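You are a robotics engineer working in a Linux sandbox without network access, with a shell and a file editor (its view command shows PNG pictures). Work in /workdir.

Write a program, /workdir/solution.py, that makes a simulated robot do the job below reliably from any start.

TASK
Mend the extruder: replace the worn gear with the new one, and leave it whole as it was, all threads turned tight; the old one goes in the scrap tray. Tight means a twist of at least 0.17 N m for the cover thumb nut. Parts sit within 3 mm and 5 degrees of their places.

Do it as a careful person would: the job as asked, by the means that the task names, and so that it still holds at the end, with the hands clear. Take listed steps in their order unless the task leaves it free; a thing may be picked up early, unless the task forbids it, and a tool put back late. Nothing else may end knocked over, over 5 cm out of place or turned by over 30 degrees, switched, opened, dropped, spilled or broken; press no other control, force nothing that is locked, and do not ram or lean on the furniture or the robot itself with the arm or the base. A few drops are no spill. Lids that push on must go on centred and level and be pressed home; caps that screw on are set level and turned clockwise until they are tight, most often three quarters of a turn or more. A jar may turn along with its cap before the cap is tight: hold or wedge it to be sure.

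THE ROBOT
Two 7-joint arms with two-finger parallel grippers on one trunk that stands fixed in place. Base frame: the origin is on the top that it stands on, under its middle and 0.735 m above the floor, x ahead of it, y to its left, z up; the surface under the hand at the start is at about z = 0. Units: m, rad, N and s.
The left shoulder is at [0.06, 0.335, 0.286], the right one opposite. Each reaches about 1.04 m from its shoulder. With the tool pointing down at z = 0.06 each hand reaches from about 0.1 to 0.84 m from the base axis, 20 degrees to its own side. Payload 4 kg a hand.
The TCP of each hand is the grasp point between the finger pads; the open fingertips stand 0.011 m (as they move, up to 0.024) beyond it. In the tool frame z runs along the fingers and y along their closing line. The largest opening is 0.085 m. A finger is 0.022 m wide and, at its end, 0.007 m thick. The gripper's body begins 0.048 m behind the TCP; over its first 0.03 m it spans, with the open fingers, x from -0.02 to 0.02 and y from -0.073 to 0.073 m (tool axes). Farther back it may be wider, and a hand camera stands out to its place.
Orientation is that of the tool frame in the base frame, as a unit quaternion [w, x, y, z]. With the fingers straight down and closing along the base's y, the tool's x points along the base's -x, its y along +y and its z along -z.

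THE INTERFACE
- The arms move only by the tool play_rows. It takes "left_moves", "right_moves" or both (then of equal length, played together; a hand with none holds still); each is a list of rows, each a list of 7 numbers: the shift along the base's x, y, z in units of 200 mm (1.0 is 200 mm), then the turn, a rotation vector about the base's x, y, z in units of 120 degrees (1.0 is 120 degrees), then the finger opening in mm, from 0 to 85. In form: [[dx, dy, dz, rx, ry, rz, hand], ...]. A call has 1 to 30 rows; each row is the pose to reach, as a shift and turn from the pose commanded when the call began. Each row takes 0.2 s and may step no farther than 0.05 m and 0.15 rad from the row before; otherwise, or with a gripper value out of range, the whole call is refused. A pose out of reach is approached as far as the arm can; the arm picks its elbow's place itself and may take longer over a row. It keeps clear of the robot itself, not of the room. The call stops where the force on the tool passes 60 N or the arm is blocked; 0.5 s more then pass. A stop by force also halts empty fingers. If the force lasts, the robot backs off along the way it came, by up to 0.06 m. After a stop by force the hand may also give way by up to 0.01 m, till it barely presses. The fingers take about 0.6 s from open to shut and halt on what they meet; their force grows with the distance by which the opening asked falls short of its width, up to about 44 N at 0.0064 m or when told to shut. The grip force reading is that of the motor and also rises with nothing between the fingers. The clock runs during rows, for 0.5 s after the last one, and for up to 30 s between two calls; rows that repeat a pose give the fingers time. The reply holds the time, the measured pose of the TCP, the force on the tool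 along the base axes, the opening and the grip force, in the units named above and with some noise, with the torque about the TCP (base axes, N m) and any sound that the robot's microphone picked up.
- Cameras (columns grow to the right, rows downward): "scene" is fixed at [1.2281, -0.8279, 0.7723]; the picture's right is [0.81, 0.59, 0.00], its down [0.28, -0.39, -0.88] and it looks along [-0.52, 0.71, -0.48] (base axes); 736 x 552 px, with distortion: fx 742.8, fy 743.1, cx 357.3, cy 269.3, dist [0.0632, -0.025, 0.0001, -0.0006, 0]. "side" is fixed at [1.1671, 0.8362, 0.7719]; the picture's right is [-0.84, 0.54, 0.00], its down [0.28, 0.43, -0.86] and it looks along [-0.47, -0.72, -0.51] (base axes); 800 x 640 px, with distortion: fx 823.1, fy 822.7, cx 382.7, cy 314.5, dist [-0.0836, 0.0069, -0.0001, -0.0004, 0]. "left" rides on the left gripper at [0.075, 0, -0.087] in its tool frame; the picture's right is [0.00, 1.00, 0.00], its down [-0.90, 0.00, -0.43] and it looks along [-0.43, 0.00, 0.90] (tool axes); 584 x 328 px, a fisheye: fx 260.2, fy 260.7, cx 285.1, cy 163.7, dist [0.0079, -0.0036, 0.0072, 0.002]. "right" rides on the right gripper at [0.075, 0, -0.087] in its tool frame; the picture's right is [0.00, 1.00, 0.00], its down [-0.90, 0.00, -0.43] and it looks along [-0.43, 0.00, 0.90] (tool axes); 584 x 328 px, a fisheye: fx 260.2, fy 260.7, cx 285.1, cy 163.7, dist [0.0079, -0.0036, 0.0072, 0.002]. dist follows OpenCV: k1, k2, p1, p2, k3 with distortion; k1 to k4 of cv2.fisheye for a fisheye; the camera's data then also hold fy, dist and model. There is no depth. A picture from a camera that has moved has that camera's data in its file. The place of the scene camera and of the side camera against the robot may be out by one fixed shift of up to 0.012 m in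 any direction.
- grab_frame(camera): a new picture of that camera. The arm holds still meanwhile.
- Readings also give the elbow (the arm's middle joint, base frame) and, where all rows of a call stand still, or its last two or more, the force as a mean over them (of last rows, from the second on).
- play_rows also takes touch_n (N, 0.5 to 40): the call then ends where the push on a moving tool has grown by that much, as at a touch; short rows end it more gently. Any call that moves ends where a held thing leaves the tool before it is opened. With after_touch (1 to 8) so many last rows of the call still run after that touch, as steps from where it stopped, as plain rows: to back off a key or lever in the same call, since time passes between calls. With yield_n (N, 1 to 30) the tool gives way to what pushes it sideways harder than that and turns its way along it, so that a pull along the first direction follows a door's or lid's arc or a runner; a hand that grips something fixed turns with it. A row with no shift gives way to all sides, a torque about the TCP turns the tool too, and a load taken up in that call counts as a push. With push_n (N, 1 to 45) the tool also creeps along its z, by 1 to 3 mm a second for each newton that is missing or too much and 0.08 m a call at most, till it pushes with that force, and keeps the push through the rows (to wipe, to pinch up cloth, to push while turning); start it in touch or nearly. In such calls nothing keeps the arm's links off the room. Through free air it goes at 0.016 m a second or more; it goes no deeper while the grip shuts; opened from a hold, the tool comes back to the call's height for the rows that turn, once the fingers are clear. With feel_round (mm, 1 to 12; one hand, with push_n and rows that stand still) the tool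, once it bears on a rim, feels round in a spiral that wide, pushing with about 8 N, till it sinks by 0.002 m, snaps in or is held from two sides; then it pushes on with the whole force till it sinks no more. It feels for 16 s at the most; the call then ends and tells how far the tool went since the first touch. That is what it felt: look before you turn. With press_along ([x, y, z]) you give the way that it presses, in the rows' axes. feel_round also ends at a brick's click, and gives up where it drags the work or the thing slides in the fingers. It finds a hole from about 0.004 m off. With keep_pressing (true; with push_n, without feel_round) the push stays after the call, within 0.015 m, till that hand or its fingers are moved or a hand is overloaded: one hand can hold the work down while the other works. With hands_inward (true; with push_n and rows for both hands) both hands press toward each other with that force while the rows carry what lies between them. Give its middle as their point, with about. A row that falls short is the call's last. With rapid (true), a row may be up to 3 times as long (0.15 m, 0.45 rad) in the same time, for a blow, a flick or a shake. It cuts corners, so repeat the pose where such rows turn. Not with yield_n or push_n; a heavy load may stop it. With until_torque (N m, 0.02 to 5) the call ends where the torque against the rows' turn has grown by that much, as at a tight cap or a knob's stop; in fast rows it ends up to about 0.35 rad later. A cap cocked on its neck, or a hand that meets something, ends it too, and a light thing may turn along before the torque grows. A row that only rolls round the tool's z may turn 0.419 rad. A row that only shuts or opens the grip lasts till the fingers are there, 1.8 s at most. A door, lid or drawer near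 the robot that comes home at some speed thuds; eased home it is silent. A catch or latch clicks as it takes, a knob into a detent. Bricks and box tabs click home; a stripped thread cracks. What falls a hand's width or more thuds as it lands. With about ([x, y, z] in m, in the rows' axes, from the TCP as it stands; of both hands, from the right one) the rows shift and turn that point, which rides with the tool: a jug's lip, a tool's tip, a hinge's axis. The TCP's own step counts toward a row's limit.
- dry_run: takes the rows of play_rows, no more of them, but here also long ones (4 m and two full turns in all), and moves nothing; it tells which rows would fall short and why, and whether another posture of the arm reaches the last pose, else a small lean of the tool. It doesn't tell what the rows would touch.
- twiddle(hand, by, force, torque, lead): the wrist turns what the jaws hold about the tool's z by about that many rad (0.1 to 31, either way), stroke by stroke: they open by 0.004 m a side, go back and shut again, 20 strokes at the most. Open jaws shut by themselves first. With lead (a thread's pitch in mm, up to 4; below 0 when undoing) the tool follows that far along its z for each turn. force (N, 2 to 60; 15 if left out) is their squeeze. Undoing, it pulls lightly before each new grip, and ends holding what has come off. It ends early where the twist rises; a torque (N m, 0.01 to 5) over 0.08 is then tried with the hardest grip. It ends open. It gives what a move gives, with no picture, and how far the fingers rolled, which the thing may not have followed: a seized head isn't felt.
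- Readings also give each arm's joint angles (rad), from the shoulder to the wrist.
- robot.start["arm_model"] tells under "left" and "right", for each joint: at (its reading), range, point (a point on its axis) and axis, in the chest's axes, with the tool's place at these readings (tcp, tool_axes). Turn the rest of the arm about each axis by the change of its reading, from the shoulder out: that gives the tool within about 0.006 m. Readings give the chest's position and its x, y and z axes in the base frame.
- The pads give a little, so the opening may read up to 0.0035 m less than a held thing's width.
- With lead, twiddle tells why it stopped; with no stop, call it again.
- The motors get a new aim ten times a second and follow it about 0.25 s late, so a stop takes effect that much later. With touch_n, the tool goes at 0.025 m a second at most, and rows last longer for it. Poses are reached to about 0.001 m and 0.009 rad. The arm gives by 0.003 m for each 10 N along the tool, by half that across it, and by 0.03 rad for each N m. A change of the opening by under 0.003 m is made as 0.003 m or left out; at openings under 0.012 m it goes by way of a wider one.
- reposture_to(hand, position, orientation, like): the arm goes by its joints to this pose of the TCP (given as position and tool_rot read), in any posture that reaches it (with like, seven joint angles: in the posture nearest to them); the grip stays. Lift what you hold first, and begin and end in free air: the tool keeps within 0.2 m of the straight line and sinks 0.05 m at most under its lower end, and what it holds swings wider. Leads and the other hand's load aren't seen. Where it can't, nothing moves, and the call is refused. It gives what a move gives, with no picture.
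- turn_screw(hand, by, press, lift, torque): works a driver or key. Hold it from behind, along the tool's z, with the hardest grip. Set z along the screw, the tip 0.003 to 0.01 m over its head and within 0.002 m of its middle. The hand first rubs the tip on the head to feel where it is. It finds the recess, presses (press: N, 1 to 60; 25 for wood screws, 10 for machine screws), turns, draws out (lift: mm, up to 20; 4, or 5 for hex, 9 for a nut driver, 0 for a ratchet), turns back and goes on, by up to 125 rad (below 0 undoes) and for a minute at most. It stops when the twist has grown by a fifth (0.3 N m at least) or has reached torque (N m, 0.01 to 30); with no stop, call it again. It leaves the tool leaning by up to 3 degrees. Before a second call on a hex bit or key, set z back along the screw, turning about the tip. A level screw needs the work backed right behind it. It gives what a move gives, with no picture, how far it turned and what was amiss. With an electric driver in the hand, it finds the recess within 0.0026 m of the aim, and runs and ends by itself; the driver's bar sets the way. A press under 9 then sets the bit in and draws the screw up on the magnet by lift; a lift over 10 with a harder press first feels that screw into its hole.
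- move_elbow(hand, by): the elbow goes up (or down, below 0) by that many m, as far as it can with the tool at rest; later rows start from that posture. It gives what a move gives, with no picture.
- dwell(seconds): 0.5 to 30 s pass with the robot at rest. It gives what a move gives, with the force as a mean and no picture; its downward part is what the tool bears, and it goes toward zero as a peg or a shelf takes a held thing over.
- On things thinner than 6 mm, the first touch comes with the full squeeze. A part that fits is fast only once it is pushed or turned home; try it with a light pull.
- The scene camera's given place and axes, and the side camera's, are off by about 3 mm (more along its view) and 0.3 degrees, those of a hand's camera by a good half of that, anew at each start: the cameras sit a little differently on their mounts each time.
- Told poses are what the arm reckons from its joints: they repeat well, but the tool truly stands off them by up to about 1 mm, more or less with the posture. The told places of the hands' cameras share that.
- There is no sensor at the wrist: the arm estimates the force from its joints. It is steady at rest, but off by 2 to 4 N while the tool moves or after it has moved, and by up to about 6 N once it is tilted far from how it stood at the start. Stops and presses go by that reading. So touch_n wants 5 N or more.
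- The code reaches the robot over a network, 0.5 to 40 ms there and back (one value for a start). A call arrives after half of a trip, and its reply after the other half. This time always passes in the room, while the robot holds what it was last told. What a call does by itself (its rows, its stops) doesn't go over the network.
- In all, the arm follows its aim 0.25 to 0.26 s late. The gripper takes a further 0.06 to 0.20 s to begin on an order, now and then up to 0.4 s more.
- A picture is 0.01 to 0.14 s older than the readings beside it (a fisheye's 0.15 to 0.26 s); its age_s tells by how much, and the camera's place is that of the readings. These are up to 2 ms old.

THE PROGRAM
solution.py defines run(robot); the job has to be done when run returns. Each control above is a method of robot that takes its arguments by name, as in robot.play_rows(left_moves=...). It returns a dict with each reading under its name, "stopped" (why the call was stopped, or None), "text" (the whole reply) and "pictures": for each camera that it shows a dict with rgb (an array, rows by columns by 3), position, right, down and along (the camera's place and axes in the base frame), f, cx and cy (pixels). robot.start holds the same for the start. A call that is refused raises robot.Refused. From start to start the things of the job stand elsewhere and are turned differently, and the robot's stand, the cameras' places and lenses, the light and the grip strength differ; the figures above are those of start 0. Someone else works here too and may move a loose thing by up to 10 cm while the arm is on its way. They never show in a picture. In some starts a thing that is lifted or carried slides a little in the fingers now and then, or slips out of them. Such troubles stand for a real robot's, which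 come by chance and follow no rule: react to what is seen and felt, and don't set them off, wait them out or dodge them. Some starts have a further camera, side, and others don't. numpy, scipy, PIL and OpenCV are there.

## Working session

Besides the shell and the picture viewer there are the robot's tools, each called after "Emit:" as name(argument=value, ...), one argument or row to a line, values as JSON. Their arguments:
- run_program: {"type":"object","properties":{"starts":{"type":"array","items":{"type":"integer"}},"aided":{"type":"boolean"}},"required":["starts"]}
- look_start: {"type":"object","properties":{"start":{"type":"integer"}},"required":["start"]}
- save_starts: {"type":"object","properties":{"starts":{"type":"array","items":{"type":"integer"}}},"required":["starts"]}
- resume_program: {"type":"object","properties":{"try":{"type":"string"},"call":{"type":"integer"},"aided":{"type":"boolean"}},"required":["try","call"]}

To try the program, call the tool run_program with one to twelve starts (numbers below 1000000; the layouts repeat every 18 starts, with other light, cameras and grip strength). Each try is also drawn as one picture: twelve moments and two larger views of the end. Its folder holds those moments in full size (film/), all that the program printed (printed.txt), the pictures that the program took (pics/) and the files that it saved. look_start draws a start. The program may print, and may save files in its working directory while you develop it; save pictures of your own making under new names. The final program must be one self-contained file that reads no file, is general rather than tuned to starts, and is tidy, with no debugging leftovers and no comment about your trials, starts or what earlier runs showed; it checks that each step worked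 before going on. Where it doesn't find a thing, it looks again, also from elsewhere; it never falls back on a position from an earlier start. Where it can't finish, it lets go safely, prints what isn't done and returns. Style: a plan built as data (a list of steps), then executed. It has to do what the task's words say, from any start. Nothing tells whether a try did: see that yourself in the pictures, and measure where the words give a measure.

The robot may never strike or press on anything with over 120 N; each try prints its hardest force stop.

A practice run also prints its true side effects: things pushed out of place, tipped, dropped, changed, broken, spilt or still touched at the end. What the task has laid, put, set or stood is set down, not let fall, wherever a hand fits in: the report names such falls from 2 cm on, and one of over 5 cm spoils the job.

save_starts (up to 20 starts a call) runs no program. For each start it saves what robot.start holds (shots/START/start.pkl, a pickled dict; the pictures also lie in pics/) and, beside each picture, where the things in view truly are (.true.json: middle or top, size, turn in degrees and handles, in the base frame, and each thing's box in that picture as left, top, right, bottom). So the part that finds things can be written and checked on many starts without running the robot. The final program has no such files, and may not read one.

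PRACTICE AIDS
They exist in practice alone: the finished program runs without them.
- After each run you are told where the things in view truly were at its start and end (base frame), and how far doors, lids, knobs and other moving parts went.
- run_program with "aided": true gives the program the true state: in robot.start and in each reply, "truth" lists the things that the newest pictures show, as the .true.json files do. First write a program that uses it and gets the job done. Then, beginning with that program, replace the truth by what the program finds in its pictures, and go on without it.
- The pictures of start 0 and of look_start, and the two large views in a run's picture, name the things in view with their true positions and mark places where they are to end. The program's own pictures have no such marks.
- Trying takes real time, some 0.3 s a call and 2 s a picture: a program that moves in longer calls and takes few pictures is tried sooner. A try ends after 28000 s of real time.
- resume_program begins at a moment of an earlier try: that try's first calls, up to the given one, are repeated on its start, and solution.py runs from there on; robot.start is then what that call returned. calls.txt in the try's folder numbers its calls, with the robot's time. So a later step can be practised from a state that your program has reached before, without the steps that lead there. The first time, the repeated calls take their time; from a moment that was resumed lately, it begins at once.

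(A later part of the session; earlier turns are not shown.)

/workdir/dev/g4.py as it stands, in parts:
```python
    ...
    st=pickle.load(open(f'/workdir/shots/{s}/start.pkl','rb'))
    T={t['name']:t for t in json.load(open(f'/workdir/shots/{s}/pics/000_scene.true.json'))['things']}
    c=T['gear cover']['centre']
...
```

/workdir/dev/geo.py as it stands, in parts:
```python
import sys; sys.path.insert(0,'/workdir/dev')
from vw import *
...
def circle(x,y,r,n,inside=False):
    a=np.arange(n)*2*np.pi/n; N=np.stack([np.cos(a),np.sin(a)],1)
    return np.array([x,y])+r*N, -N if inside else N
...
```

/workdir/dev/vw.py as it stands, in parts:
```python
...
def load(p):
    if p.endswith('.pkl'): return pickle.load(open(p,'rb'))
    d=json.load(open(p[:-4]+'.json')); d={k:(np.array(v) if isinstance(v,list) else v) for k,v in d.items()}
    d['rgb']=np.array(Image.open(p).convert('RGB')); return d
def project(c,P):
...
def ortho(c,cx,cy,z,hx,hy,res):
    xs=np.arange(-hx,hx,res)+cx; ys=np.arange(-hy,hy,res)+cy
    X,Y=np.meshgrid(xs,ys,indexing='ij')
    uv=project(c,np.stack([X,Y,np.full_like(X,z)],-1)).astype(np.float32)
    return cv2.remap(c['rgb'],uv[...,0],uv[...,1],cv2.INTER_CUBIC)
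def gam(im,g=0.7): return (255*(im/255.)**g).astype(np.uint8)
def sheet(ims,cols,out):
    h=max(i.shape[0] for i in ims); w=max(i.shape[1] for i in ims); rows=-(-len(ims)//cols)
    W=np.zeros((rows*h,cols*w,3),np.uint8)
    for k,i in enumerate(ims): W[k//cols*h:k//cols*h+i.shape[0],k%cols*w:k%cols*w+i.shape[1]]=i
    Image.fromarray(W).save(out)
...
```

View /workdir/v/a.png

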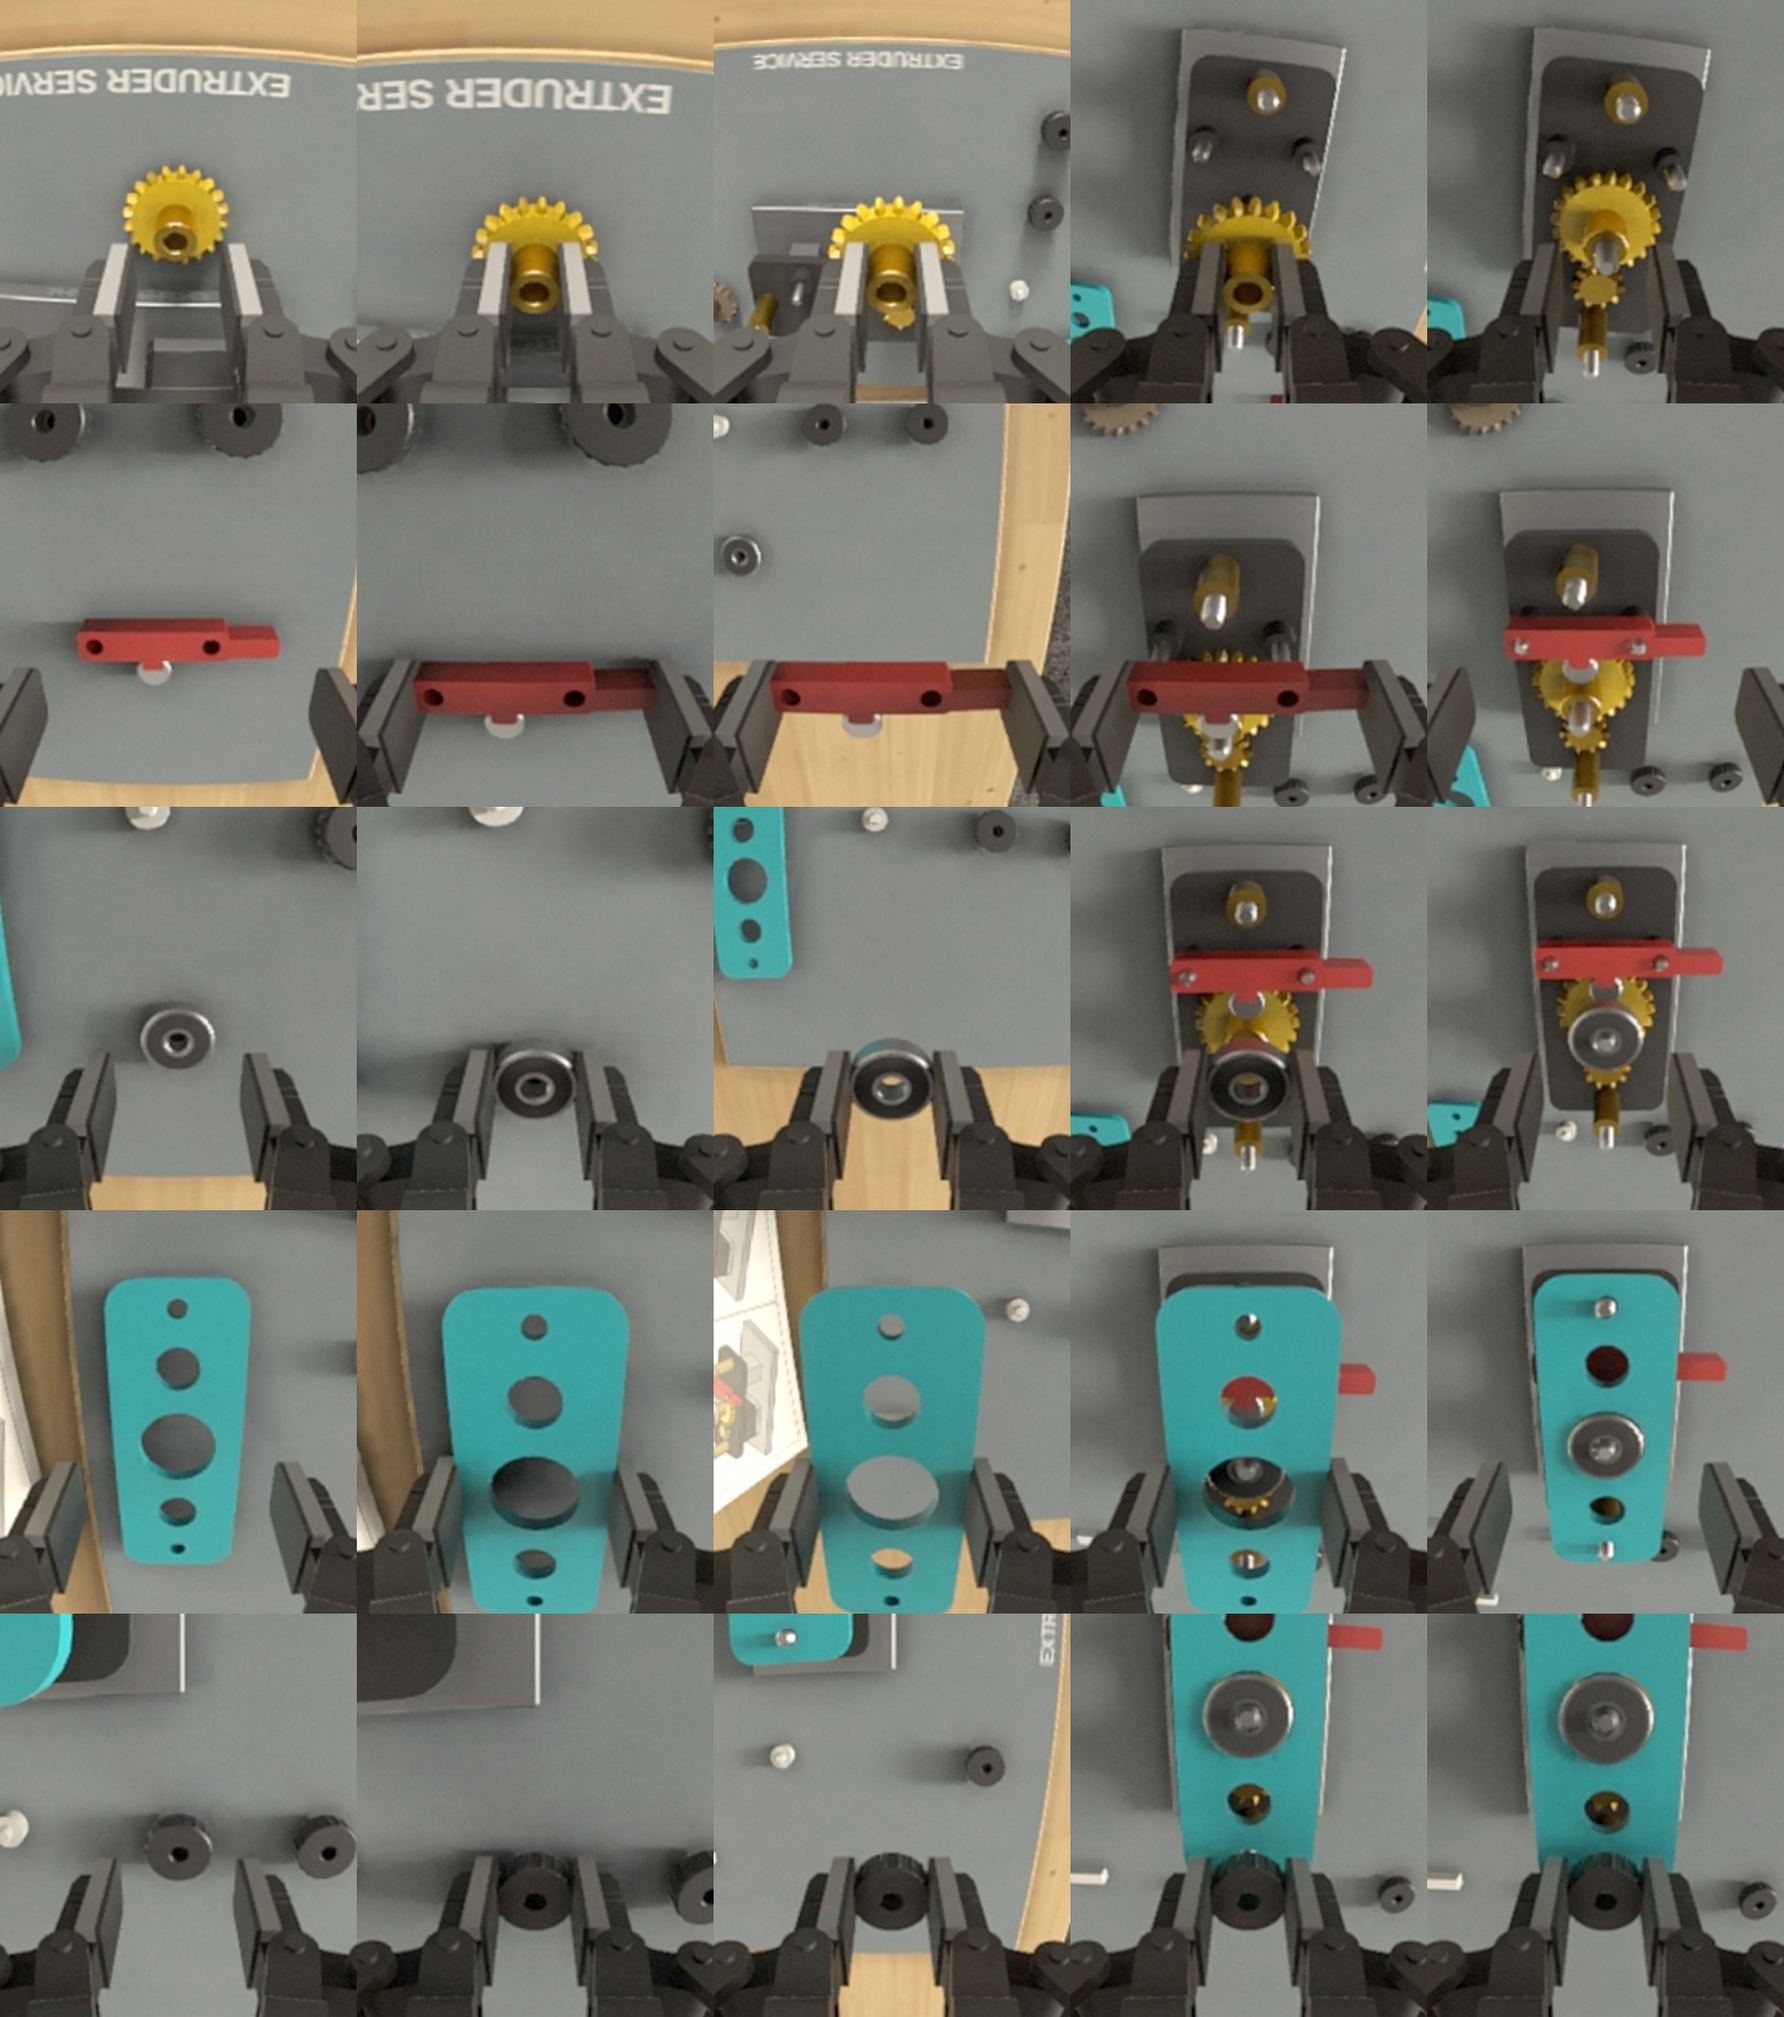

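```bash
cd /workdir; cat > dev/t1.py <<'E'
import pickle,numpy as np,json,glob
np.set_printoptions(precision=2,suppress=True,linewidth=200)
for s in range(18):
    d=pickle.load(open(f'shots/{s}/start.pkl','rb'))
    T={t['name']:t for t in json.load(open(glob.glob(f'shots/{s}/pics/*scene.true.json')[0]))} if isinstance(json.load(open(glob.glob(f'shots/{s}/pics/*scene.true.json')[0])),list) else None
    print(s,np.array(d['right_joint angles']),np.array(d['right_position']),d['right_elbow'][2],'|',np.array(d['left_joint angles']),d['left_elbow'][2],list(d['pictures']), T['gear cover']['centre'] if T else '')
d=pickle.load(open('shots/0/start.pkl','rb'))
print(d.keys())
for h in ('left','right'): print(h,d['arm_model'][h])
print({k:v for k,v in d['pictures']['right'].items() if k!='rgb'})
E
python3 dev/t1.py
```

```text
0 [-0.19  0.31 -0.81  1.52  0.22  1.41  2.51] [ 0.43 -0.17  0.33] 0.688 | [-0.07  0.24 -0.6   1.45  0.14  1.5   2.61] 0.6951 ['scene', 'right', 'left', 'side'] 
1 [-0.68  0.32 -1.33  1.52  0.31  1.54  2.5 ] [ 0.4  -0.22  0.37] 0.687 | [ 0.05  0.32 -0.56  1.52  0.17  1.35  2.52] 0.686 ['scene', 'right', 'left', 'side'] 
2 [ 0.01  0.38 -0.69  1.5   0.25  1.35  2.43] [ 0.44 -0.13  0.3 ] 0.677 | [ 2.31 -0.73  1.29  1.82  0.7   1.56  2.03] 0.602 ['scene', 'right', 'left', 'side'] 
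3 [-0.15  0.35 -0.79  1.57  0.25  1.33  2.47] [ 0.43 -0.16  0.3 ] 0.683 | [ 0.03  0.22 -0.45  1.53  0.1   1.41  2.65] 0.6968 ['scene', 'right', 'left', 'side'] 
4 [-0.08  0.36 -0.74  1.52  0.24  1.35  2.46] [ 0.44 -0.15  0.31] 0.682 | [-0.04  0.34 -0.68  1.55  0.22  1.32  2.48] 0.683 ['scene', 'right', 'left', 'side'] 
5 [ 0.72  0.5   1.15  1.58 -0.46  1.37 -2.66] [ 0.5  -0.34  0.28] 0.6531 | [ 0.05  0.37 -0.65  1.43  0.22  1.42  2.44] 0.68 ['scene', 'right', 'left', 'side'] 
6 [ 0.02  0.37 -0.64  1.55  0.23  1.3   2.46] [ 0.44 -0.14  0.29] 0.679 | [-0.47  0.6  -1.22  1.42  0.56  1.5   2.41] 0.637 ['scene', 'right', 'left', 'side'] 
7 [-0.4   0.57 -1.07  1.47  0.5   1.4   2.45] [ 0.5  -0.22  0.28] 0.6431 | [ 0.38  0.18 -0.33  1.46  0.06  1.51  2.43] 0.7 ['scene', 'right', 'left', 'side'] 
8 [-0.72  0.32 -1.34  1.55  0.3   1.52  2.52] [ 0.4  -0.23  0.36] 0.688 | [ 0.28  0.15 -0.41  1.5   0.06  1.5   2.45] 0.702 ['scene', 'right', 'left', 'side'] 
9 [-0.69  0.61 -1.46  1.44  0.6   1.61  2.43] [ 0.47 -0.28  0.34] 0.636 | [ 0.14  0.41 -0.57  1.46  0.22  1.34  2.41] 0.6729 ['scene', 'right', 'left', 'side'] 
10 [ 2.15 -0.48  1.36  1.64  0.47  1.6   2.34] [ 0.39 -0.25  0.37] 0.6629 | [ 0.48  0.22 -0.28  1.44  0.06  1.48  2.39] 0.6961 ['scene', 'right', 'left', 'side'] 
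11 [-0.67  0.57 -1.33  1.52  0.55  1.48  2.47] [ 0.47 -0.28  0.31] 0.6442 | [ 0.11  0.32 -0.52  1.39  0.16  1.48  2.52] 0.686 ['scene', 'right', 'left', 'side'] 
12 [ 1.99 -0.46  1.25  1.67  0.45  1.63  2.39] [ 0.37 -0.28  0.38] 0.6651 | [ 0.47  0.71 -0.3   0.82  0.19  1.64  2.45] 0.607 ['scene', 'right', 'left', 'side'] 
13 [-0.59  0.33 -1.18  1.7   0.32  1.32  2.49] [ 0.4  -0.22  0.3 ] 0.6859 | [-0.05  0.37 -0.71  1.6   0.25  1.26  2.45] 0.6789 ['scene', 'right', 'left', 'side'] 
14 [ 0.26  0.15 -0.43  1.5   0.07  1.5   2.45] [ 0.36 -0.12  0.37] 0.7021 | [ 0.01  0.21 -0.45  1.59  0.1   1.35  2.67] 0.6978 ['scene', 'right', 'left', 'side'] 
15 [-0.58  0.53 -1.28  1.39  0.51  1.58  2.5 ] [ 0.48 -0.26  0.35] 0.6511 | [ 0.07  0.36 -0.61  1.43  0.2   1.42  2.46] 0.681 ['scene', 'right', 'left', 'side'] 
16 [-0.35  0.33 -0.99  1.54  0.27  1.43  2.48] [ 0.42 -0.19  0.33] 0.6859 | [-0.26  0.56 -0.93  1.41  0.45  1.4   2.46] 0.645 ['scene', 'right', 'left', 'side'] 
17 [-0.44  0.32 -1.07  1.54  0.28  1.44  2.49] [ 0.42 -0.2   0.34] 0.6879 | [-0.03  0.3  -0.62  1.54  0.17  1.36  2.54] 0.6891 ['scene', 'right', 'left', 'side'] 
dict_keys(['stopped', 'text', 't', 'left_position', 'left_tool_rot', 'left_force', 'left_torque', 'left_opening', 'left_gripper_force', 'left_joint angles', 'left_elbow', 'right_position', 'right_tool_rot', 'right_force', 'right_torque', 'right_opening', 'right_gripper_force', 'right_joint angles', 'right_elbow', 'chest position', 'chest axes', 'pictures', 'arm_model'])
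left {'at': [-0.06877, 0.24103, -0.60074, 1.4467, 0.13579, 1.49627, 2.61189], 'range': [[-3.05433, 3.05433], [-2.19911, 2.19911], [-3.05433, 3.05433], [0.03491, 2.53073], [-3.05433, 3.05433], [-2.04204, 2.04204], [-3.05433, 3.05433]], 'point': [[0.06, 0.33, -0.1283], [0.0596, 0.3354, 0.0], [0.1093, 0.3452, 0.2043], [0.1563, 0.3431, 0.4095], [0.3326, 0.2328, 0.3947], [0.4237, 0.1794, 0.3867], [0.4236, 0.1793, 0.2193]], 'axis': [[0.0, 0.0, -1.0], [-0.0686, 0.9976, 0.0], [0.2382, 0.0164, 0.9711], [0.4909, 0.8607, -0.1349], [0.8611, -0.5029, -0.0752], [0.5044, 0.8635, 0.0], [-0.0006, 0.0003, -1.0]], 'slides': [False, False, False, False, False, False, False], 'tcp': [0.4235, 0.1793, 0.0772], 'tool_axes': [[-1.0, -0.001, 0.0006], [-0.001, 1.0, 0.0003], [-0.0006, 0.0003, -1.0]]}
right {'at': [-0.18727, 0.30823, -0.80547, 1.52123, 0.2234, 1.40586, 2.51066], 'range': [[-3.05433, 3.05433], [-2.19911, 2.19911], [-3.05433, 3.05433], [0.03491, 2.53073], [-3.05433, 3.05433], [-2.04204, 2.04204], [-3.05433, 3.05433]], 'point': [[0.06, -0.33, -0.1283], [0.059, -0.3353, 0.0], [0.1205, -0.3534, 0.2005], [0.1798, -0.3601, 0.4024], [0.3423, -0.2337, 0.3698], [0.4266, -0.1719, 0.3526], [0.4267, -0.1715, 0.1852]], 'axis': [[0.0, 0.0, 1.0], [0.1861, 0.9825, 0.0], [-0.2981, 0.0565, -0.9529], [-0.5462, 0.8086, 0.2188], [-0.7967, -0.5821, 0.1627], [-0.59, 0.8074, 0.0002], [-0.0011, -0.0011, 1.0]], 'slides': [False, False, False, False, False, False, False], 'tcp': [0.4269, -0.1714, 0.0431], 'tool_axes': [[-1.0, 0.0, -0.0011], [0.0, 1.0, 0.0011], [0.0011, 0.0011, -1.0]]}
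{'position': array([ 0.35, -0.17,  0.42]), 'right': array([-0.,  1.,  0.]), 'down': array([0.9 , 0.  , 0.43]), 'along': array([ 0.43,  0.  , -0.9 ]), 'f': 260.2, 'cx': 285.1, 'cy': 163.7, 'fy': 260.7, 'dist': array([ 0.01, -0.  ,  0.01,  0.  ]), 'model': 'fisheye', 'age_s': 0.23}
```

```bash
cd /workdir; cat > dev/t2.py <<'E'
import sys; sys.path.insert(0,'dev')
from vw import *
ims=[]
for f,P,z in [('006_start0/B0',(.55,-.28),.020),('006_start0/N0',(.61,-.20),.025),('006_start0/g0',(.652,-.092),.019),('006_start0/wp',(.52,.05),.019),('006_start0/w0',(.57,-.07),.077),('006_start0/B4',(.57,-.07),.103)]:
    c=load(f'runs/{f}.pkl'); ims.append(gam(ortho(c,P[0],P[1],z,.03,.03,.0002)))
for s in (1,2,3,4,6,7):
    c=load(f'runs/009_start{s}/k1.pkl'); T={t['name']:t for t in c['state']['truth']}; p=T['gear cover']['centre']
    ims.append(gam(ortho(c,p[0],p[1],.103,.03,.03,.0002)))
for s in (2,3,4,6,7,8):
    c=load(f'runs/009_start{s}/p0.pkl'); T={t['name']:t for t in c['state']['truth']}; p=T['new gear']['centre']
    ims.append(gam(ortho(c,p[0],p[1],.019,.03,.03,.0002)))
sheet(ims,6,'v/a.png')
print(T['new gear'],T['idler arm'] if 'idler arm' in T else '')
E
python3 dev/t2.py
```

```text
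{'name': 'new gear', 'centre': [0.463, -0.011, 0.024], 'size': [0.043, 0.043, 0.025], 'yaw': 147.0, 'tilt': 0, 'foot_top_z': [0.011, 0.036]} {'name': 'idler arm', 'centre': [0.58, -0.099, 0.086], 'size': [0.024, 0.073, 0.011], 'yaw': 90.0, 'tilt': 0, 'foot_top_z': [0.08, 0.091]}
```

View /workdir/v/a.png

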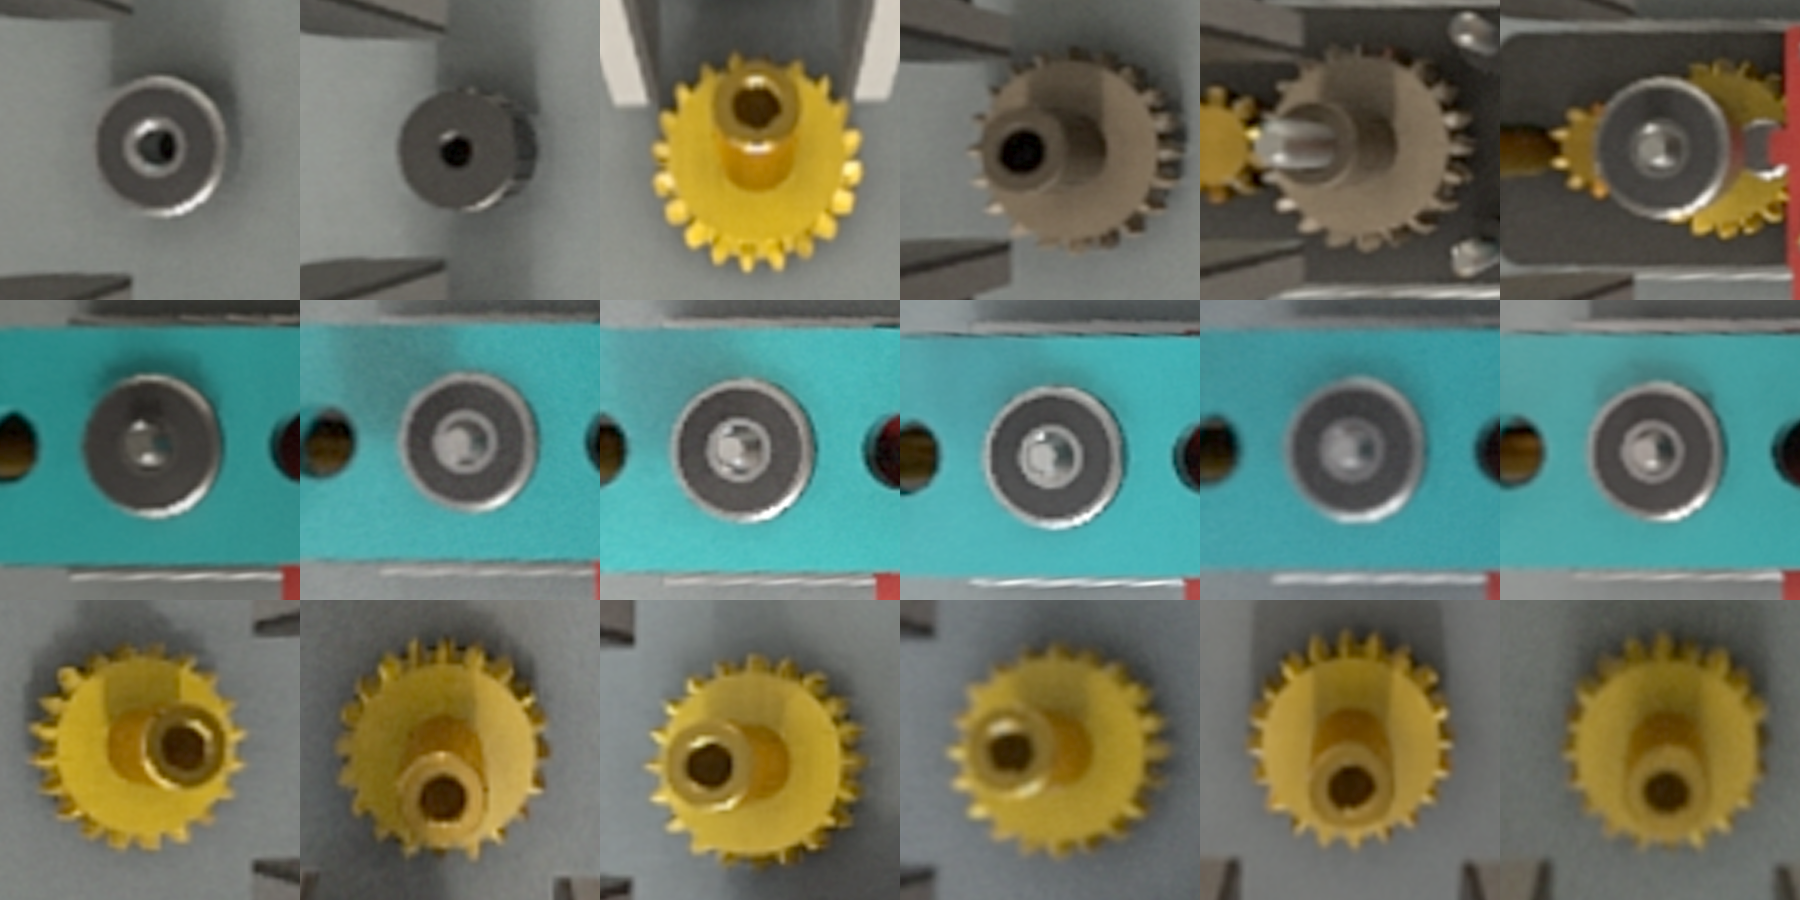

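```bash
cd /workdir; cat > dev/t3.py <<'E'
import sys,glob,json; sys.path.insert(0,'dev')
from vw import *
np.set_printoptions(precision=2,suppress=True,linewidth=220)
def samp(c,P):
    uv=project(c,P); h,w=c['rgb'].shape[:2]; ok=(uv[:,0]>0)&(uv[:,0]<w-1)&(uv[:,1]>0)&(uv[:,1]<h-1)
    return c['rgb'][uv[ok,1].round().astype(int),uv[ok,0].round().astype(int)].astype(float)
def ring(p,r,z): a=np.arange(40)*np.pi/20; return np.c_[p[0]+r*np.cos(a),p[1]+r*np.sin(a),0*a+z]
def hs(v):
    r,g,b=v; m=max(v); x=r-(g+b)/2; y=(g-b)*.866
    return f'{np.degrees(np.arctan2(y,x)):4.0f} s{np.hypot(x,y)/m:.2f} v{m:.2f}'
for s in (1,2,3,4,6,7,8):
  for n in ('k2','k3'):
    c=load(f'runs/009_start{s}/{n}.pkl'); T={t['name']:t for t in c['state']['truth']}; p=np.array(T['gear cover']['centre'])
    G=np.stack(np.meshgrid(np.linspace(-.14,.14,15),np.linspace(-.29,.29,30),[0]),-1).reshape(-1,3)+[p[0],p[1],.011]
    b=np.median(samp(c,G),0); out=f'{s} {b}'
    for name,P in [('cov',ring(p,.02,.101)),('nut',ring(p+[0,.052,0],.008,.115)),('brg',ring(p,.009,.103)),('idl',ring(p+[.038,.026,0],.002,.091))]+[(k[:3],ring(T[k]['centre'],r,z)) for k,r,z in (('new gear',.014,.019),('scrap tray',.025,.015)) if k in T]:
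        v=samp(c,P)
        if len(v): out+=f' |{name} '+hs(np.median(v,0)/b)
    print(out)
for f,p,z in (('wp',(.52,.05),.019),('w0',(.57,-.07),.077)):
    c=load(f'runs/006_start0/{f}.pkl'); G=np.stack(np.meshgrid(np.linspace(-.14,.14,15),np.linspace(-.29,.29,30),[0]),-1).reshape(-1,3)+[.57,-.07,.011]; b=np.median(samp(c,G),0)
    print(b,'worn',hs(np.median(samp(c,ring(p,.014,z)),0)/b),'wood',hs(np.median(samp(c,ring((.57,-.41),.02,0)),0)/b))
E
python3 dev/t3.py 2>&1 | grep -v Warn; head -c 1200 shots/3/pics/000_scene.true.json
```

```text
  return _methods._mean(a, axis=axis, dtype=dtype,
  ret = um.true_divide(
1 [ 98. 101.  94.] |cov -177 s0.75 v1.26 |nut   19 s0.15 v0.35 |brg   11 s0.10 v0.36 |idl    2 s0.79 v1.50 |new   45 s0.72 v1.15 |scr    2 s0.86 v0.78
1 [103. 106. 100.] |cov -178 s0.55 v1.30 |nut   18 s0.12 v0.51 |brg   10 s0.09 v0.60 |idl    1 s0.51 v1.57 |new   42 s0.79 v1.29 |scr    2 s0.81 v0.81
2 [101. 105. 102.] |cov -177 s0.77 v1.23 |nut   22 s0.07 v0.33 |brg  -25 s0.06 v0.35 |idl    1 s0.79 v1.43 |new   43 s0.80 v1.63 |scr    2 s0.80 v1.40
2 [93. 97. 95.] |cov -178 s0.52 v1.34 |nut   21 s0.11 v0.63 |brg    9 s0.08 v1.04 |idl    2 s0.41 v1.84 |new   45 s0.81 v1.61 |scr    2 s0.73 v1.45
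3 [120. 123. 119.] |cov -178 s0.74 v1.15 |nut   28 s0.14 v0.39 |brg    9 s0.09 v0.35 |idl    1 s0.79 v1.39 |new   42 s0.76 v0.96 |scr    2 s0.83 v1.15
3 [124.  126.  122.5] |cov -179 s0.52 v1.25 |nut   18 s0.11 v0.60 |brg    9 s0.07 v0.52 |idl    4 s0.42 v1.63 |new   44 s0.79 v1.15 |scr    2 s0.81 v1.17
4 [109. 118. 118.] |cov -178 s0.75 v1.20 |nut   18 s0.10 v0.36 |brg    0 s0.08 v0.40 |idl    1 s0.75 v1.32 |new   43 s0.79 v1.44 |scr    1 s0.80 v1.23
4 [ 99. 108. 109.] |cov -179 s0.54 v1.29 |nut   22 s0.15 v0.58 |brg    9 s0.09 v0.56 |idl    4 s0.51 v1.70 |new   42 s0.76 v1.56 |scr    2 s0.76 v1.22
6 [ 93. 100. 103.] |cov -178 s0.73 v1.23 |nut   18 s0.11 v0.41 |brg    1 s0.07 v0.38 |idl    1 s0.77 v1.48 |new   42 s0.78 v1.68 |scr    2 s0.79 v1.09
6 [85. 92. 94.] |cov -178 s0.56 v1.33 |nut    5 s0.09 v0.52 |brg    1 s0.08 v0.56 |idl    1 s0.54 v1.65 |new   42 s0.78 v1.64 |scr    1 s0.78 v1.09
7 [86. 87. 85.] |cov -178 s0.76 v1.25 |nut   16 s0.13 v0.38 |brg   14 s0.09 v0.37 |idl    2 s0.79 v1.45 |new   29 s0.14 v0.47 |scr    2 s0.85 v0.88
7 [93.5 94.  91.5] |cov -177 s0.60 v1.43 |nut   35 s0.10 v0.47 |brg    7 s0.08 v0.61 |idl    3 s0.56 v1.69 |new   44 s0.82 v1.50 |scr    2 s0.84 v0.95
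8 [85. 89. 84.] |cov -178 s0.73 v1.23 |nut   21 s0.10 v0.36 |brg    9 s0.07 v0.35 |idl    1 s0.78 v1.45 |new   22 s0.15 v0.46 |scr    3 s0.79 v0.97
8 [85. 89. 84.] |cov -177 s0.61 v1.28 |nut   12 s0.11 v0.45 |brg    4 s0.09 v0.59 |idl    1 s0.59 v1.55 |new   42 s0.79 v1.39 |scr    3 s0.81 v1.05
[80. 67. 59.] worn   60 s0.15 v0.99 wood  nan snan vnan
[77. 79. 71.] worn   26 s0.29 v1.22 wood   30 s0.28 v0.27
{"time_s": 0.0, "things": [{"name": "new gear", "centre": [0.417, 0.028, 0.024], "size": [0.043, 0.043, 0.025], "yaw": 160.0, "tilt": 0, "foot_top_z": [0.011, 0.036], "box": [279, 362, 314, 392]}, {"name": "idler arm", "centre": [0.529, 0.001, 0.086], "size": [0.024, 0.073, 0.011], "yaw": 90.0, "tilt": 0, "foot_top_z": [0.08, 0.091], "box": [358, 376, 402, 406]}, {"name": "shaft bearing", "centre": [0.52, -0.02, 0.099], "size": [0.028, 0.028, 0.009], "yaw": 90.0, "tilt": 0, "foot_top_z": [0.094, 0.103], "box": [340, 384, 365, 406]}, {"name": "gear cover", "centre": [0.52, -0.02, 0.098], "size": [0.124, 0.048, 0.006], "yaw": 90.0, "tilt": 0, "foot_top_z": [0.095, 0.101], "box": [310, 350, 393, 448]}, {"name": "cover thumb nut", "centre": [0.52, -0.072, 0.108], "size": [0.025, 0.025, 0.014], "yaw": 90.0, "tilt": 0, "foot_top_z": [0.101, 0.115], "box": [319, 414, 343, 440]}, {"name": "cover thumb nut", "centre": [0.52, 0.032, 0.108], "size": [0.025, 0.025, 0.014], "yaw": 90.0, "tilt": 0, "foot_top_z": [0.101, 0.115], "box": [361, 345, 384, 368]}, {"name": "worn gear", "centre": [0.52, -0.02, 0.082], "size": [0.043, 0.043, 0.025], "yaw": 90.0, "tilt": 0, "foot_top_z": [0.069, 0.094], "
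```

```bash
mkdir -p /workdir/src; cd /workdir; cat > src/a_head.py <<'E'
"""Mend the extruder: strip it, scrap the worn gear, fit the new one and build it up again.

Every frame used here has z up. A part's frame lies in the middle of its underside. A hand's
frame lies at its TCP, with y along the closing line and the camera on its -x side. The
extruder's frame lies on the table under the gear shaft, with y along the cover and x along
the idler's handle.
"""
from dataclasses import dataclass, field

import cv2
import numpy as np
from scipy.ndimage import map_coordinates
from scipy.optimize import differential_evolution
from scipy.spatial.transform import Rotation

MM = 0.001
DEG = np.pi / 180
UP = np.array([0.0, 0.0, 1.0])


# ---------------------------------------------------------------- geometry

def turn(vector):
    return Rotation.from_rotvec(vector).as_matrix()


def wrap(angle, period=2 * np.pi):
    return (angle + period / 2) % period - period / 2


@dataclass
class Pose:
    p: np.ndarray
    R: np.ndarray

    def __matmul__(self, other):
        return Pose(self.place(other.p), self.R @ other.R)

    def place(self, points):
        return points @ self.R.T + self.p

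    def inverse(self):
        return Pose(-self.R.T @ self.p, self.R.T)

    def raised(self, height):
        return Pose(self.p + height * UP, self.R)

    def at_height(self, z):
        return self.raised(z - self.p[2])

    def apart(self, other):
        """The level distance to another pose."""
        return np.hypot(*(self.p - other.p)[:2])

    @property
    def yaw(self):
        return np.arctan2(self.R[1, 0] - self.R[0, 1], self.R[0, 0] + self.R[1, 1])

    @property
    def tilt(self):
        return np.arccos(np.clip(self.R[2, 2], -1, 1))


def upright(x=0.0, y=0.0, z=0.0, yaw=0.0):
    return Pose(np.array([x, y, z], float), turn(yaw * UP))


@dataclass
class Rim:
    """An upright wall of a part, as points with normals that lead out of the material."""
    points: np.ndarray
    normals: np.ndarray
    low: float
    high: float


def round_rim(radius, low, high, at=(0, 0), hole=False):
    count = int(np.clip(radius / (0.35 * MM), 12, 48))
    angles = np.arange(count) * 2 * np.pi / count
    normals = np.c_[np.cos(angles), np.sin(angles)]
    return Rim(np.array(at) + radius * normals, -normals if hole else normals, low, high)


def straight_rim(sides, low, high):
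    """Sides are (x0, y0, x1, y1) in mm and have the material on their left."""
    points, normals = [], []
    for side in np.array(sides) * MM:
        along = side[2:] - side[:2]
        length = np.hypot(*along)
        count = int(np.ceil(length / (3 * MM)))
        points += [side[:2] + along * (i + 0.5) / count for i in range(count)]
        normals += [[along[1] / length, -along[0] / length]] * count
    return Rim(np.array(points), np.array(normals), low, high)


def box_rim(half_x, half_y, corner, low, high):
    x, y = half_x - corner, half_y - corner
    return straight_rim([(half_x, -y, half_x, y), (x, half_y, -x, half_y),
                         (-half_x, y, -half_x, -y), (-x, -half_y, x, -half_y)], low, high)

E
cat > src/b_parts.py <<'E'

# ---------------------------------------------------------------- the things of the job

@dataclass
class Kind:
    """What a thing looks like and how it is held. The first rim is its outline."""
    rims: list
    height: float
    hue: float = None           # None for dark things
    saturation: tuple = (0.3, 1.0)
    period: float = 0.0         # the turn after which it looks the same, 0 if round
    teeth: int = 0
    width: float = 0.0          # across the grip
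    grip: tuple = (0, 0, 0)     # the TCP in the part's frame
    lead_in: float = 0.0        # how far it slides down its shaft, pins or studs


def gear_kind(hue, saturation):
    rims = [round_rim(19.5 * MM, 0, 8 * MM), round_rim(4.2 * MM, 25 * MM, 25 * MM, hole=True)]
    return Kind(rims, 25 * MM, hue, saturation, teeth=20,
                width=16 * MM, grip=(0, 0, 34.5 * MM), lead_in=37 * MM)


NEW_GEAR = gear_kind(43 * DEG, (0.5, 1.0))
WORN_GEAR = gear_kind(26 * DEG, (0.15, 0.5))
NUT = Kind([round_rim(12.4 * MM, 0, 14 * MM)], 14 * MM,
           width=24.6 * MM, grip=(0, 0, 27 * MM), lead_in=7 * MM)
BEARING = Kind([round_rim(12.8 * MM, 0, 9 * MM), round_rim(6.3 * MM, 9 * MM, 9 * MM, hole=True)],
               9 * MM, width=28 * MM, grip=(0, 0, 25.5 * MM), lead_in=13 * MM)
COVER = Kind([box_rim(24, 62, 10, 0, 6 * MM)]
             + [round_rim(radius * MM, 0, 6 * MM, (0, y * MM), hole=True)
                for radius, y in ((8, -31), (14.4, 0), (8, 31))],
             6 * MM, 182 * DEG, period=np.pi, width=48 * MM, grip=(0, 0, 18.5 * MM),
             lead_in=14 * MM)
IDLER = Kind([straight_rim([(-27, -6, -6, -6), (6, -6, 26, -6), (27, -4, 46, -4), (46, -3, 46, 3),
                            (46, 4, 27, 4), (26, 6, -27, 6), (-27, 5, -27, -5)], 0, 11 * MM)]
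             + [round_rim(3 * MM, 11 * MM, 11 * MM, (x * MM, 0), hole=True) for x in (-21, 21)],
             11 * MM, 2 * DEG, period=2 * np.pi, width=73 * MM, grip=(9.5 * MM, 0, 17 * MM),
             lead_in=15 * MM)
TRAY = Kind([box_rim(50, 42.5, 4, 0, 24 * MM)], 24 * MM, 2 * DEG, period=np.pi)

BOARD_TOP = 11 * MM
BOARD_HALF = np.array([0.15, 0.30])

E
cat > src/c_view.py <<'E'

# ---------------------------------------------------------------- seeing

def ramp(value, zero, one):
    return np.clip((value - zero) / (one - zero), 0, 1)


class View:
    """One picture, and the finding of known things in it."""

    def __init__(self, picture, white=1.0, shift=0.0):
        self.data = picture
        self.rgb = picture["rgb"].astype(np.float32) / np.float32(white)
        self.position = np.array(picture["position"]) + shift
        self.axes = np.stack([picture["right"], picture["down"], picture["along"]], axis=1)

    def pixels(self, points):
        x, y, z = np.moveaxis((points - self.position) @ self.axes, -1, 0)
        k = self.data["dist"]
        if self.data["model"] == "fisheye":
            radius = np.hypot(x, y) + 1e-9
            angle = np.arctan2(radius, z)
            scale = angle * np.polyval([k[3], k[2], k[1], k[0], 1], angle ** 2) / radius
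            u, v = x * scale, y * scale
        else:
            x, y = x / z, y / z
            r2 = x * x + y * y
            scale = np.polyval([k[4], k[1], k[0], 1], np.minimum(r2, 1))
            u = x * scale + 2 * k[2] * x * y + k[3] * (r2 + 2 * x * x)
            v = y * scale + 2 * k[3] * x * y + k[2] * (r2 + 2 * y * y)
        return self.data["f"] * u + self.data["cx"], self.data["fy"] * v + self.data["cy"]

    def sample(self, image, points):
        u, v = self.pixels(points)
        return map_coordinates(image, [v, u], order=1, cval=0.0)

    def grey_of(self, points):
        """The colour in which this camera shows the grey surface at these points."""
        colours = np.stack([self.sample(self.rgb[..., i], points) for i in range(3)], axis=1)
        top = colours.max(axis=1)
        plain = (top > 0) & (top - colours.min(axis=1) < 0.25 * top)
        colours, top = colours[plain], top[plain]
        return np.median(colours[top >= np.median(top)], axis=0) if len(top) > 10 else None

    def cues(self, kind):
        """Two images: how like the thing each pixel is, and a linear one for exact edges."""
        red, green, blue = np.moveaxis(self.rgb, -1, 0)
        bright = self.rgb.max(axis=-1)
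        if kind.hue is None:
            return np.clip(-np.log(bright + 0.02) / 0.6, -0.5, 2.5), np.clip(1 - bright, -0.2, 1)
        chroma = (red - (green + blue) / 2 + 0.866j * (green - blue)) * np.exp(-1j * kind.hue)
        saturation = np.abs(chroma) / (bright + 0.05 * bright.mean())
        low, high = kind.saturation
        like = (ramp(np.abs(np.angle(chroma)), 20 * DEG, 12 * DEG)
                * ramp(saturation, 0.7 * low, 1.2 * low) * ramp(saturation, high + 0.1, high))
        return like, np.maximum(chroma.real - 0.6 * np.abs(chroma.imag), 0)

    def faces_camera(self, rim, pose):
        eye = pose.inverse().place(self.position)
        return ((eye[:2] - rim.points) * rim.normals).sum(axis=1) > 0

    def outline_pairs(self, kind, pose):
        """Points just inside the thing's outline, and their partners just outside it."""
        rim = kind.rims[0]
        gap = (4 if kind.teeth else 2.5) * MM
        outer_z = np.where(self.faces_camera(rim, pose), rim.low, rim.high)
        return (np.c_[rim.points - gap * rim.normals, np.full(len(outer_z), rim.high)],
                np.c_[rim.points + gap * rim.normals, outer_z])

    def edge_pairs(self, kind, pose):
        """Close pairs of points that straddle each visible edge of the thing."""
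        inner, outer = [], []
        for rim in kind.rims[1:] if kind.teeth else kind.rims:
            for z, seen in ((rim.high, slice(None)), (rim.low, self.faces_camera(rim, pose))):
                points, normals = rim.points[seen], rim.normals[seen]
                for gap in (0.5 * MM, 1.2 * MM):
                    inner.append(np.c_[points - gap * normals, np.full(len(points), z)])
                    outer.append(np.c_[points + gap * normals, np.full(len(points), z)])
        if kind.teeth:
            def ring(radius, z, phase):
                angles = (np.arange(kind.teeth) + phase) * 2 * np.pi / kind.teeth
                return np.c_[radius * np.cos(angles), radius * np.sin(angles), 0 * angles + z]

            for z in (2 * MM, 6 * MM):
                for side in (-0.5, 0.5):
                    inner += [ring(19.5 * MM, z, 0), ring(17 * MM, z, side)]
                    outer += [ring(19.5 * MM, z, side), ring(22.5 * MM, z, side)]
        return np.concatenate(inner), np.concatenate(outer)

    def match(self, kind, pose):
        """How well the thing's outline stands out at this pose, nearly all the way round."""
        like = self.cues(kind)[0]
        inner, outer = (self.sample(like, pose.place(p)) for p in self.outline_pairs(kind, pose))
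        return np.percentile(inner - outer, 30)

    def fit(self, kind, guess, leeway, axes=np.eye(3)):
        """The best pose within leeway (x, y, z, then turns about them) of the guess."""
        image = self.cues(kind)[1]
        pairs = np.stack(self.edge_pairs(kind, guess)) @ guess.R.T
        free = np.flatnonzero(leeway)

        def spread(values):
            change = np.zeros((values.shape[1], 6))
            change[:, free] = values.T * np.array(leeway)[free]
            return guess.p + change[:, :3] @ axes.T, turn(change[:, 3:] @ axes.T)

        def cost(values):
            places, turns = spread(values)
            points = pairs[:, None] @ turns.transpose(0, 2, 1) + places[:, None]
            inner, outer = self.sample(image, points)
            return -(inner - outer).mean(axis=1) * (1 - 0.02 * (values ** 2).sum(axis=0))

        best = differential_evolution(cost, [(-1, 1)] * len(free), popsize=12, maxiter=80,
                                      tol=5e-4, recombination=0.9, seed=0, polish=False,
                                      x0=np.zeros(len(free)), vectorized=True,
                                      updating="deferred")
        places, turns = spread(best.x[:, None])
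        return Pose(places[0], turns[0] @ guess.R)

    def candidates(self, kind, centre, reach, count):
        """Rough poses of the thing, upright at the height of centre and within reach of it."""
        cell = 2 * MM
        rim = kind.rims[0]
        size = int(np.hypot(*rim.points.T).max() / cell) + 6
        half = (np.array(reach) / cell).astype(int) + size
        grid = np.moveaxis(np.mgrid[-half[0]:half[0] + 1, -half[1]:half[1] + 1], 0, -1) * cell
        floor = np.dstack([grid, np.full(grid.shape[:2], (rim.low + 2 * rim.high) / 3)])
        plan = self.sample(self.cues(kind)[0], centre.place(floor)).astype(np.float32)
        yaws = np.arange(0, kind.period, 7.5 * DEG) if kind.period else [0.0]
        scores = []
        for yaw in yaws:
            kernel = np.zeros((2 * size + 1, 2 * size + 1), np.float32)
            for gap in (-4 * MM, -2.5 * MM, 3 * MM, 5 * MM):
                points = (rim.points + gap * rim.normals) @ turn(yaw * UP)[:2, :2].T
                cells = np.round(points / cell).astype(int) + size
                np.add.at(kernel, tuple(cells.T), -np.sign(gap))
            scores.append(cv2.filter2D(plan, -1, kernel)[size:-size, size:-size])
        score, which = np.max(scores, axis=0), np.argmax(scores, axis=0)
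        peaks = np.argwhere(score >= cv2.dilate(score, np.ones((11, 11))))
        peaks = peaks[np.argsort(-score[tuple(peaks.T)])[:count]]
        return [centre @ upright(*grid[i + size, j + size], 0, yaws[which[i, j]]) for i, j in peaks]

    def find(self, kind, centre, reach, count=6):
        """The poses at which the thing is seen near centre, the clearest first."""
        yaw = np.pi / kind.teeth if kind.teeth else 6 * DEG if kind.period else 0
        found = []
        for rough in self.candidates(kind, centre, reach, count):
            if self.match(kind, rough) > 0.05:
                pose = self.fit(kind, rough, [4 * MM, 4 * MM, 0, 0, 0, yaw])
                found.append((self.match(kind, pose), pose))
        return [pose for score, pose in sorted(found, key=lambda f: -f[0]) if score > 0.4]

E
cat > dev/vt.py <<'E'
import sys,glob,json,pickle,time; sys.path.insert(0,'/workdir/dev')
import vw
for f in ('a_head','b_parts','c_view'): exec(open(f'/workdir/src/{f}.py').read())
np.set_printoptions(precision=2,suppress=True,linewidth=220)
def q2m(q): return Rotation.from_quat([q[1], q[2], q[3], q[0]]).as_matrix()
FLIP=np.diag([-1.,1,-1])
def hand(c,h='right'): s=c['state']; return Pose(np.array(s[h+'_position']),q2m(s[h+'_tool_rot'])@FLIP)
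def whitefor(c,p):
    G=np.stack(np.meshgrid(np.linspace(-.14,.14,15),np.linspace(-.29,.29,30),[0]),-1).reshape(-1,3)+[p[0],p[1],.011]
    return View(c).grey_of(G)
def fp(P): 
    v=np.degrees(Rotation.from_matrix(P.R@turn(-P.yaw*UP)).as_rotvec()); return '(%.2f %.2f %.2f | tx%.1f ty%.1f yaw%.1f)'%(*P.p*1000,v[0],v[1],np.degrees(P.yaw))
def draw(v,kind,pose,S=4,half=60):
    u,w=v.pixels(pose.place(np.array([0,0,kind.height/2]))); x0=int(np.clip(u-half,0,v.rgb.shape[1]-2*half)); y0=int(np.clip(w-half,0,v.rgb.shape[0]-2*half))
    im=vw.gam(cv2.resize(v.data['rgb'][y0:y0+2*half,x0:x0+2*half],None,fx=S,fy=S,interpolation=cv2.INTER_CUBIC)).copy()
    a,b=v.edge_pairs(kind,pose)
    P=np.where((np.linalg.norm(a-b,axis=1)<.0026)[:,None],(a+b)/2,a)
    for u,w in zip(*v.pixels(pose.place(P))): cv2.circle(im,(int((u-x0+.5)*S),int((w-y0+.5)*S)),1,(255,0,255),-1)
    return im
E
cat > dev/t4.py <<'E'
exec(open('/workdir/dev/vt.py').read())
for s in range(18):
    d=pickle.load(open(f'shots/{s}/start.pkl','rb'))
    T={t['name']:t for t in json.load(open(f'shots/{s}/pics/000_scene.true.json'))['things']}
    p=np.array(T['gear cover']['centre']); out=f'{s}'
    for cam,c in d['pictures'].items():
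        t=time.time(); v=View(c); f=v.find(COVER,upright(.55,0,.095),(.25,.4),3)
        out+=f' | {cam[:2]} '+' '.join('%s %.0f m%.2f'%((q.p-p)[:2]*1000,np.degrees(wrap(q.yaw,np.pi)),v.match(COVER,q)) for q in f)
    print(out,'%.1f'%(time.time()-t))
E
python3 dev/t4.py
```

```text
0 | sc [ 8.47 -9.28] -0 m0.90 | ri  | le [-3.15  1.47] 1 m0.91 | si [5.31 8.03] 0 m0.82 0.5
1 | sc [ 2.86 -0.56] 0 m0.97 | ri  | le [-3.21  1.7 ] 0 m0.77 | si [3.68 3.46] 1 m0.83 0.5
2 | sc [2.13 6.48] 0 m0.95 | ri  | le  | si [ 2.16 -9.96] 0 m0.97 0.5
3 | sc [ 1.94 -4.18] 0 m0.85 | ri [ 1.32 -1.12] -0 m0.61 | le [-3.31  1.19] 1 m0.65 | si [6.97 4.45] 0 m0.97 0.5
4 | sc [-2.35 -0.51] 1 m0.64 | ri [-1.04  0.53] -0 m0.71 | le [ 0.44 -1.51] 0 m0.45 | si [2.82 6.  ] 0 m1.00 0.6
5 | sc  | ri [-1.72 -2.55] 0 m0.87 | le [-0.84  0.17] 1 m0.70 | si [6.04 0.  ] 0 m0.98 0.6
6 | sc [-0.1 -6. ] 0 m0.97 | ri [-0.73  0.55] -0 m0.52 | le [-0.54 -0.96] 1 m0.87 | si [3.27 1.87] 0 m0.93 0.6
7 | sc [-0.66 -5.83] 0 m0.98 | ri [-1.13 -1.46] -0 m0.72 | le  | si [5.19 4.56] 0 m1.00 0.6
8 | sc [-0.35  1.99] 0 m0.97 | ri  | le  | si [6.34 6.9 ] 1 m0.99 0.7
9 | sc [-2.02 -0.  ] 0 m0.67 | ri [ 1.74 -2.78] 0 m0.80 | le  | si [ 4.92 14.01] 1 m0.91 0.5
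10 | sc [-0.09 -3.75] 0 m0.90 | ri  | le  | si [ 3.7  10.25] 1 m0.97 0.5
11 | sc [12.99 -0.  ] 0 m0.85 | ri [-1.51  1.68] 1 m0.69 | le [-1.18 -2.52] 1 m0.47 | si [4.03 9.17] 0 m1.00 0.5
12 | sc  | ri  | le [-1.26 -0.35] 0 m0.77 | si [3.36 3.25] 0 m0.79 0.4
13 | sc  | ri  | le  | si [0.51 6.  ] 0 m1.00 0.4
14 | sc [10.91 -7.16] 1 m0.69 | ri  | le [-1.05  0.35] 0 m0.87 | si [ 10.34 -14.  ] 1 m0.89 0.5
15 | sc [ 2.4  -6.68] -0 m0.82 | ri [-0.5  -3.57] 0 m0.77 | le [-3.16 -2.31] 0 m0.42 | si [ 6.86 10.  ] 0 m1.00 0.5
16 | sc [ 5.65 -0.78] -0 m0.93 | ri  | le [ 1.59 -1.4 ] 0 m0.78 [  1.71 -12.  ] 0 m0.66 | si [ 4.15 16.01] 1 m0.86 0.4
17 | sc [5.73 0.85] 0 m0.92 | ri [1.27 0.86] 0 m0.43 | le [-1.27 -0.18] 0 m0.78 | si [-0.63 -8.4 ] 0 m0.76 0.5
```

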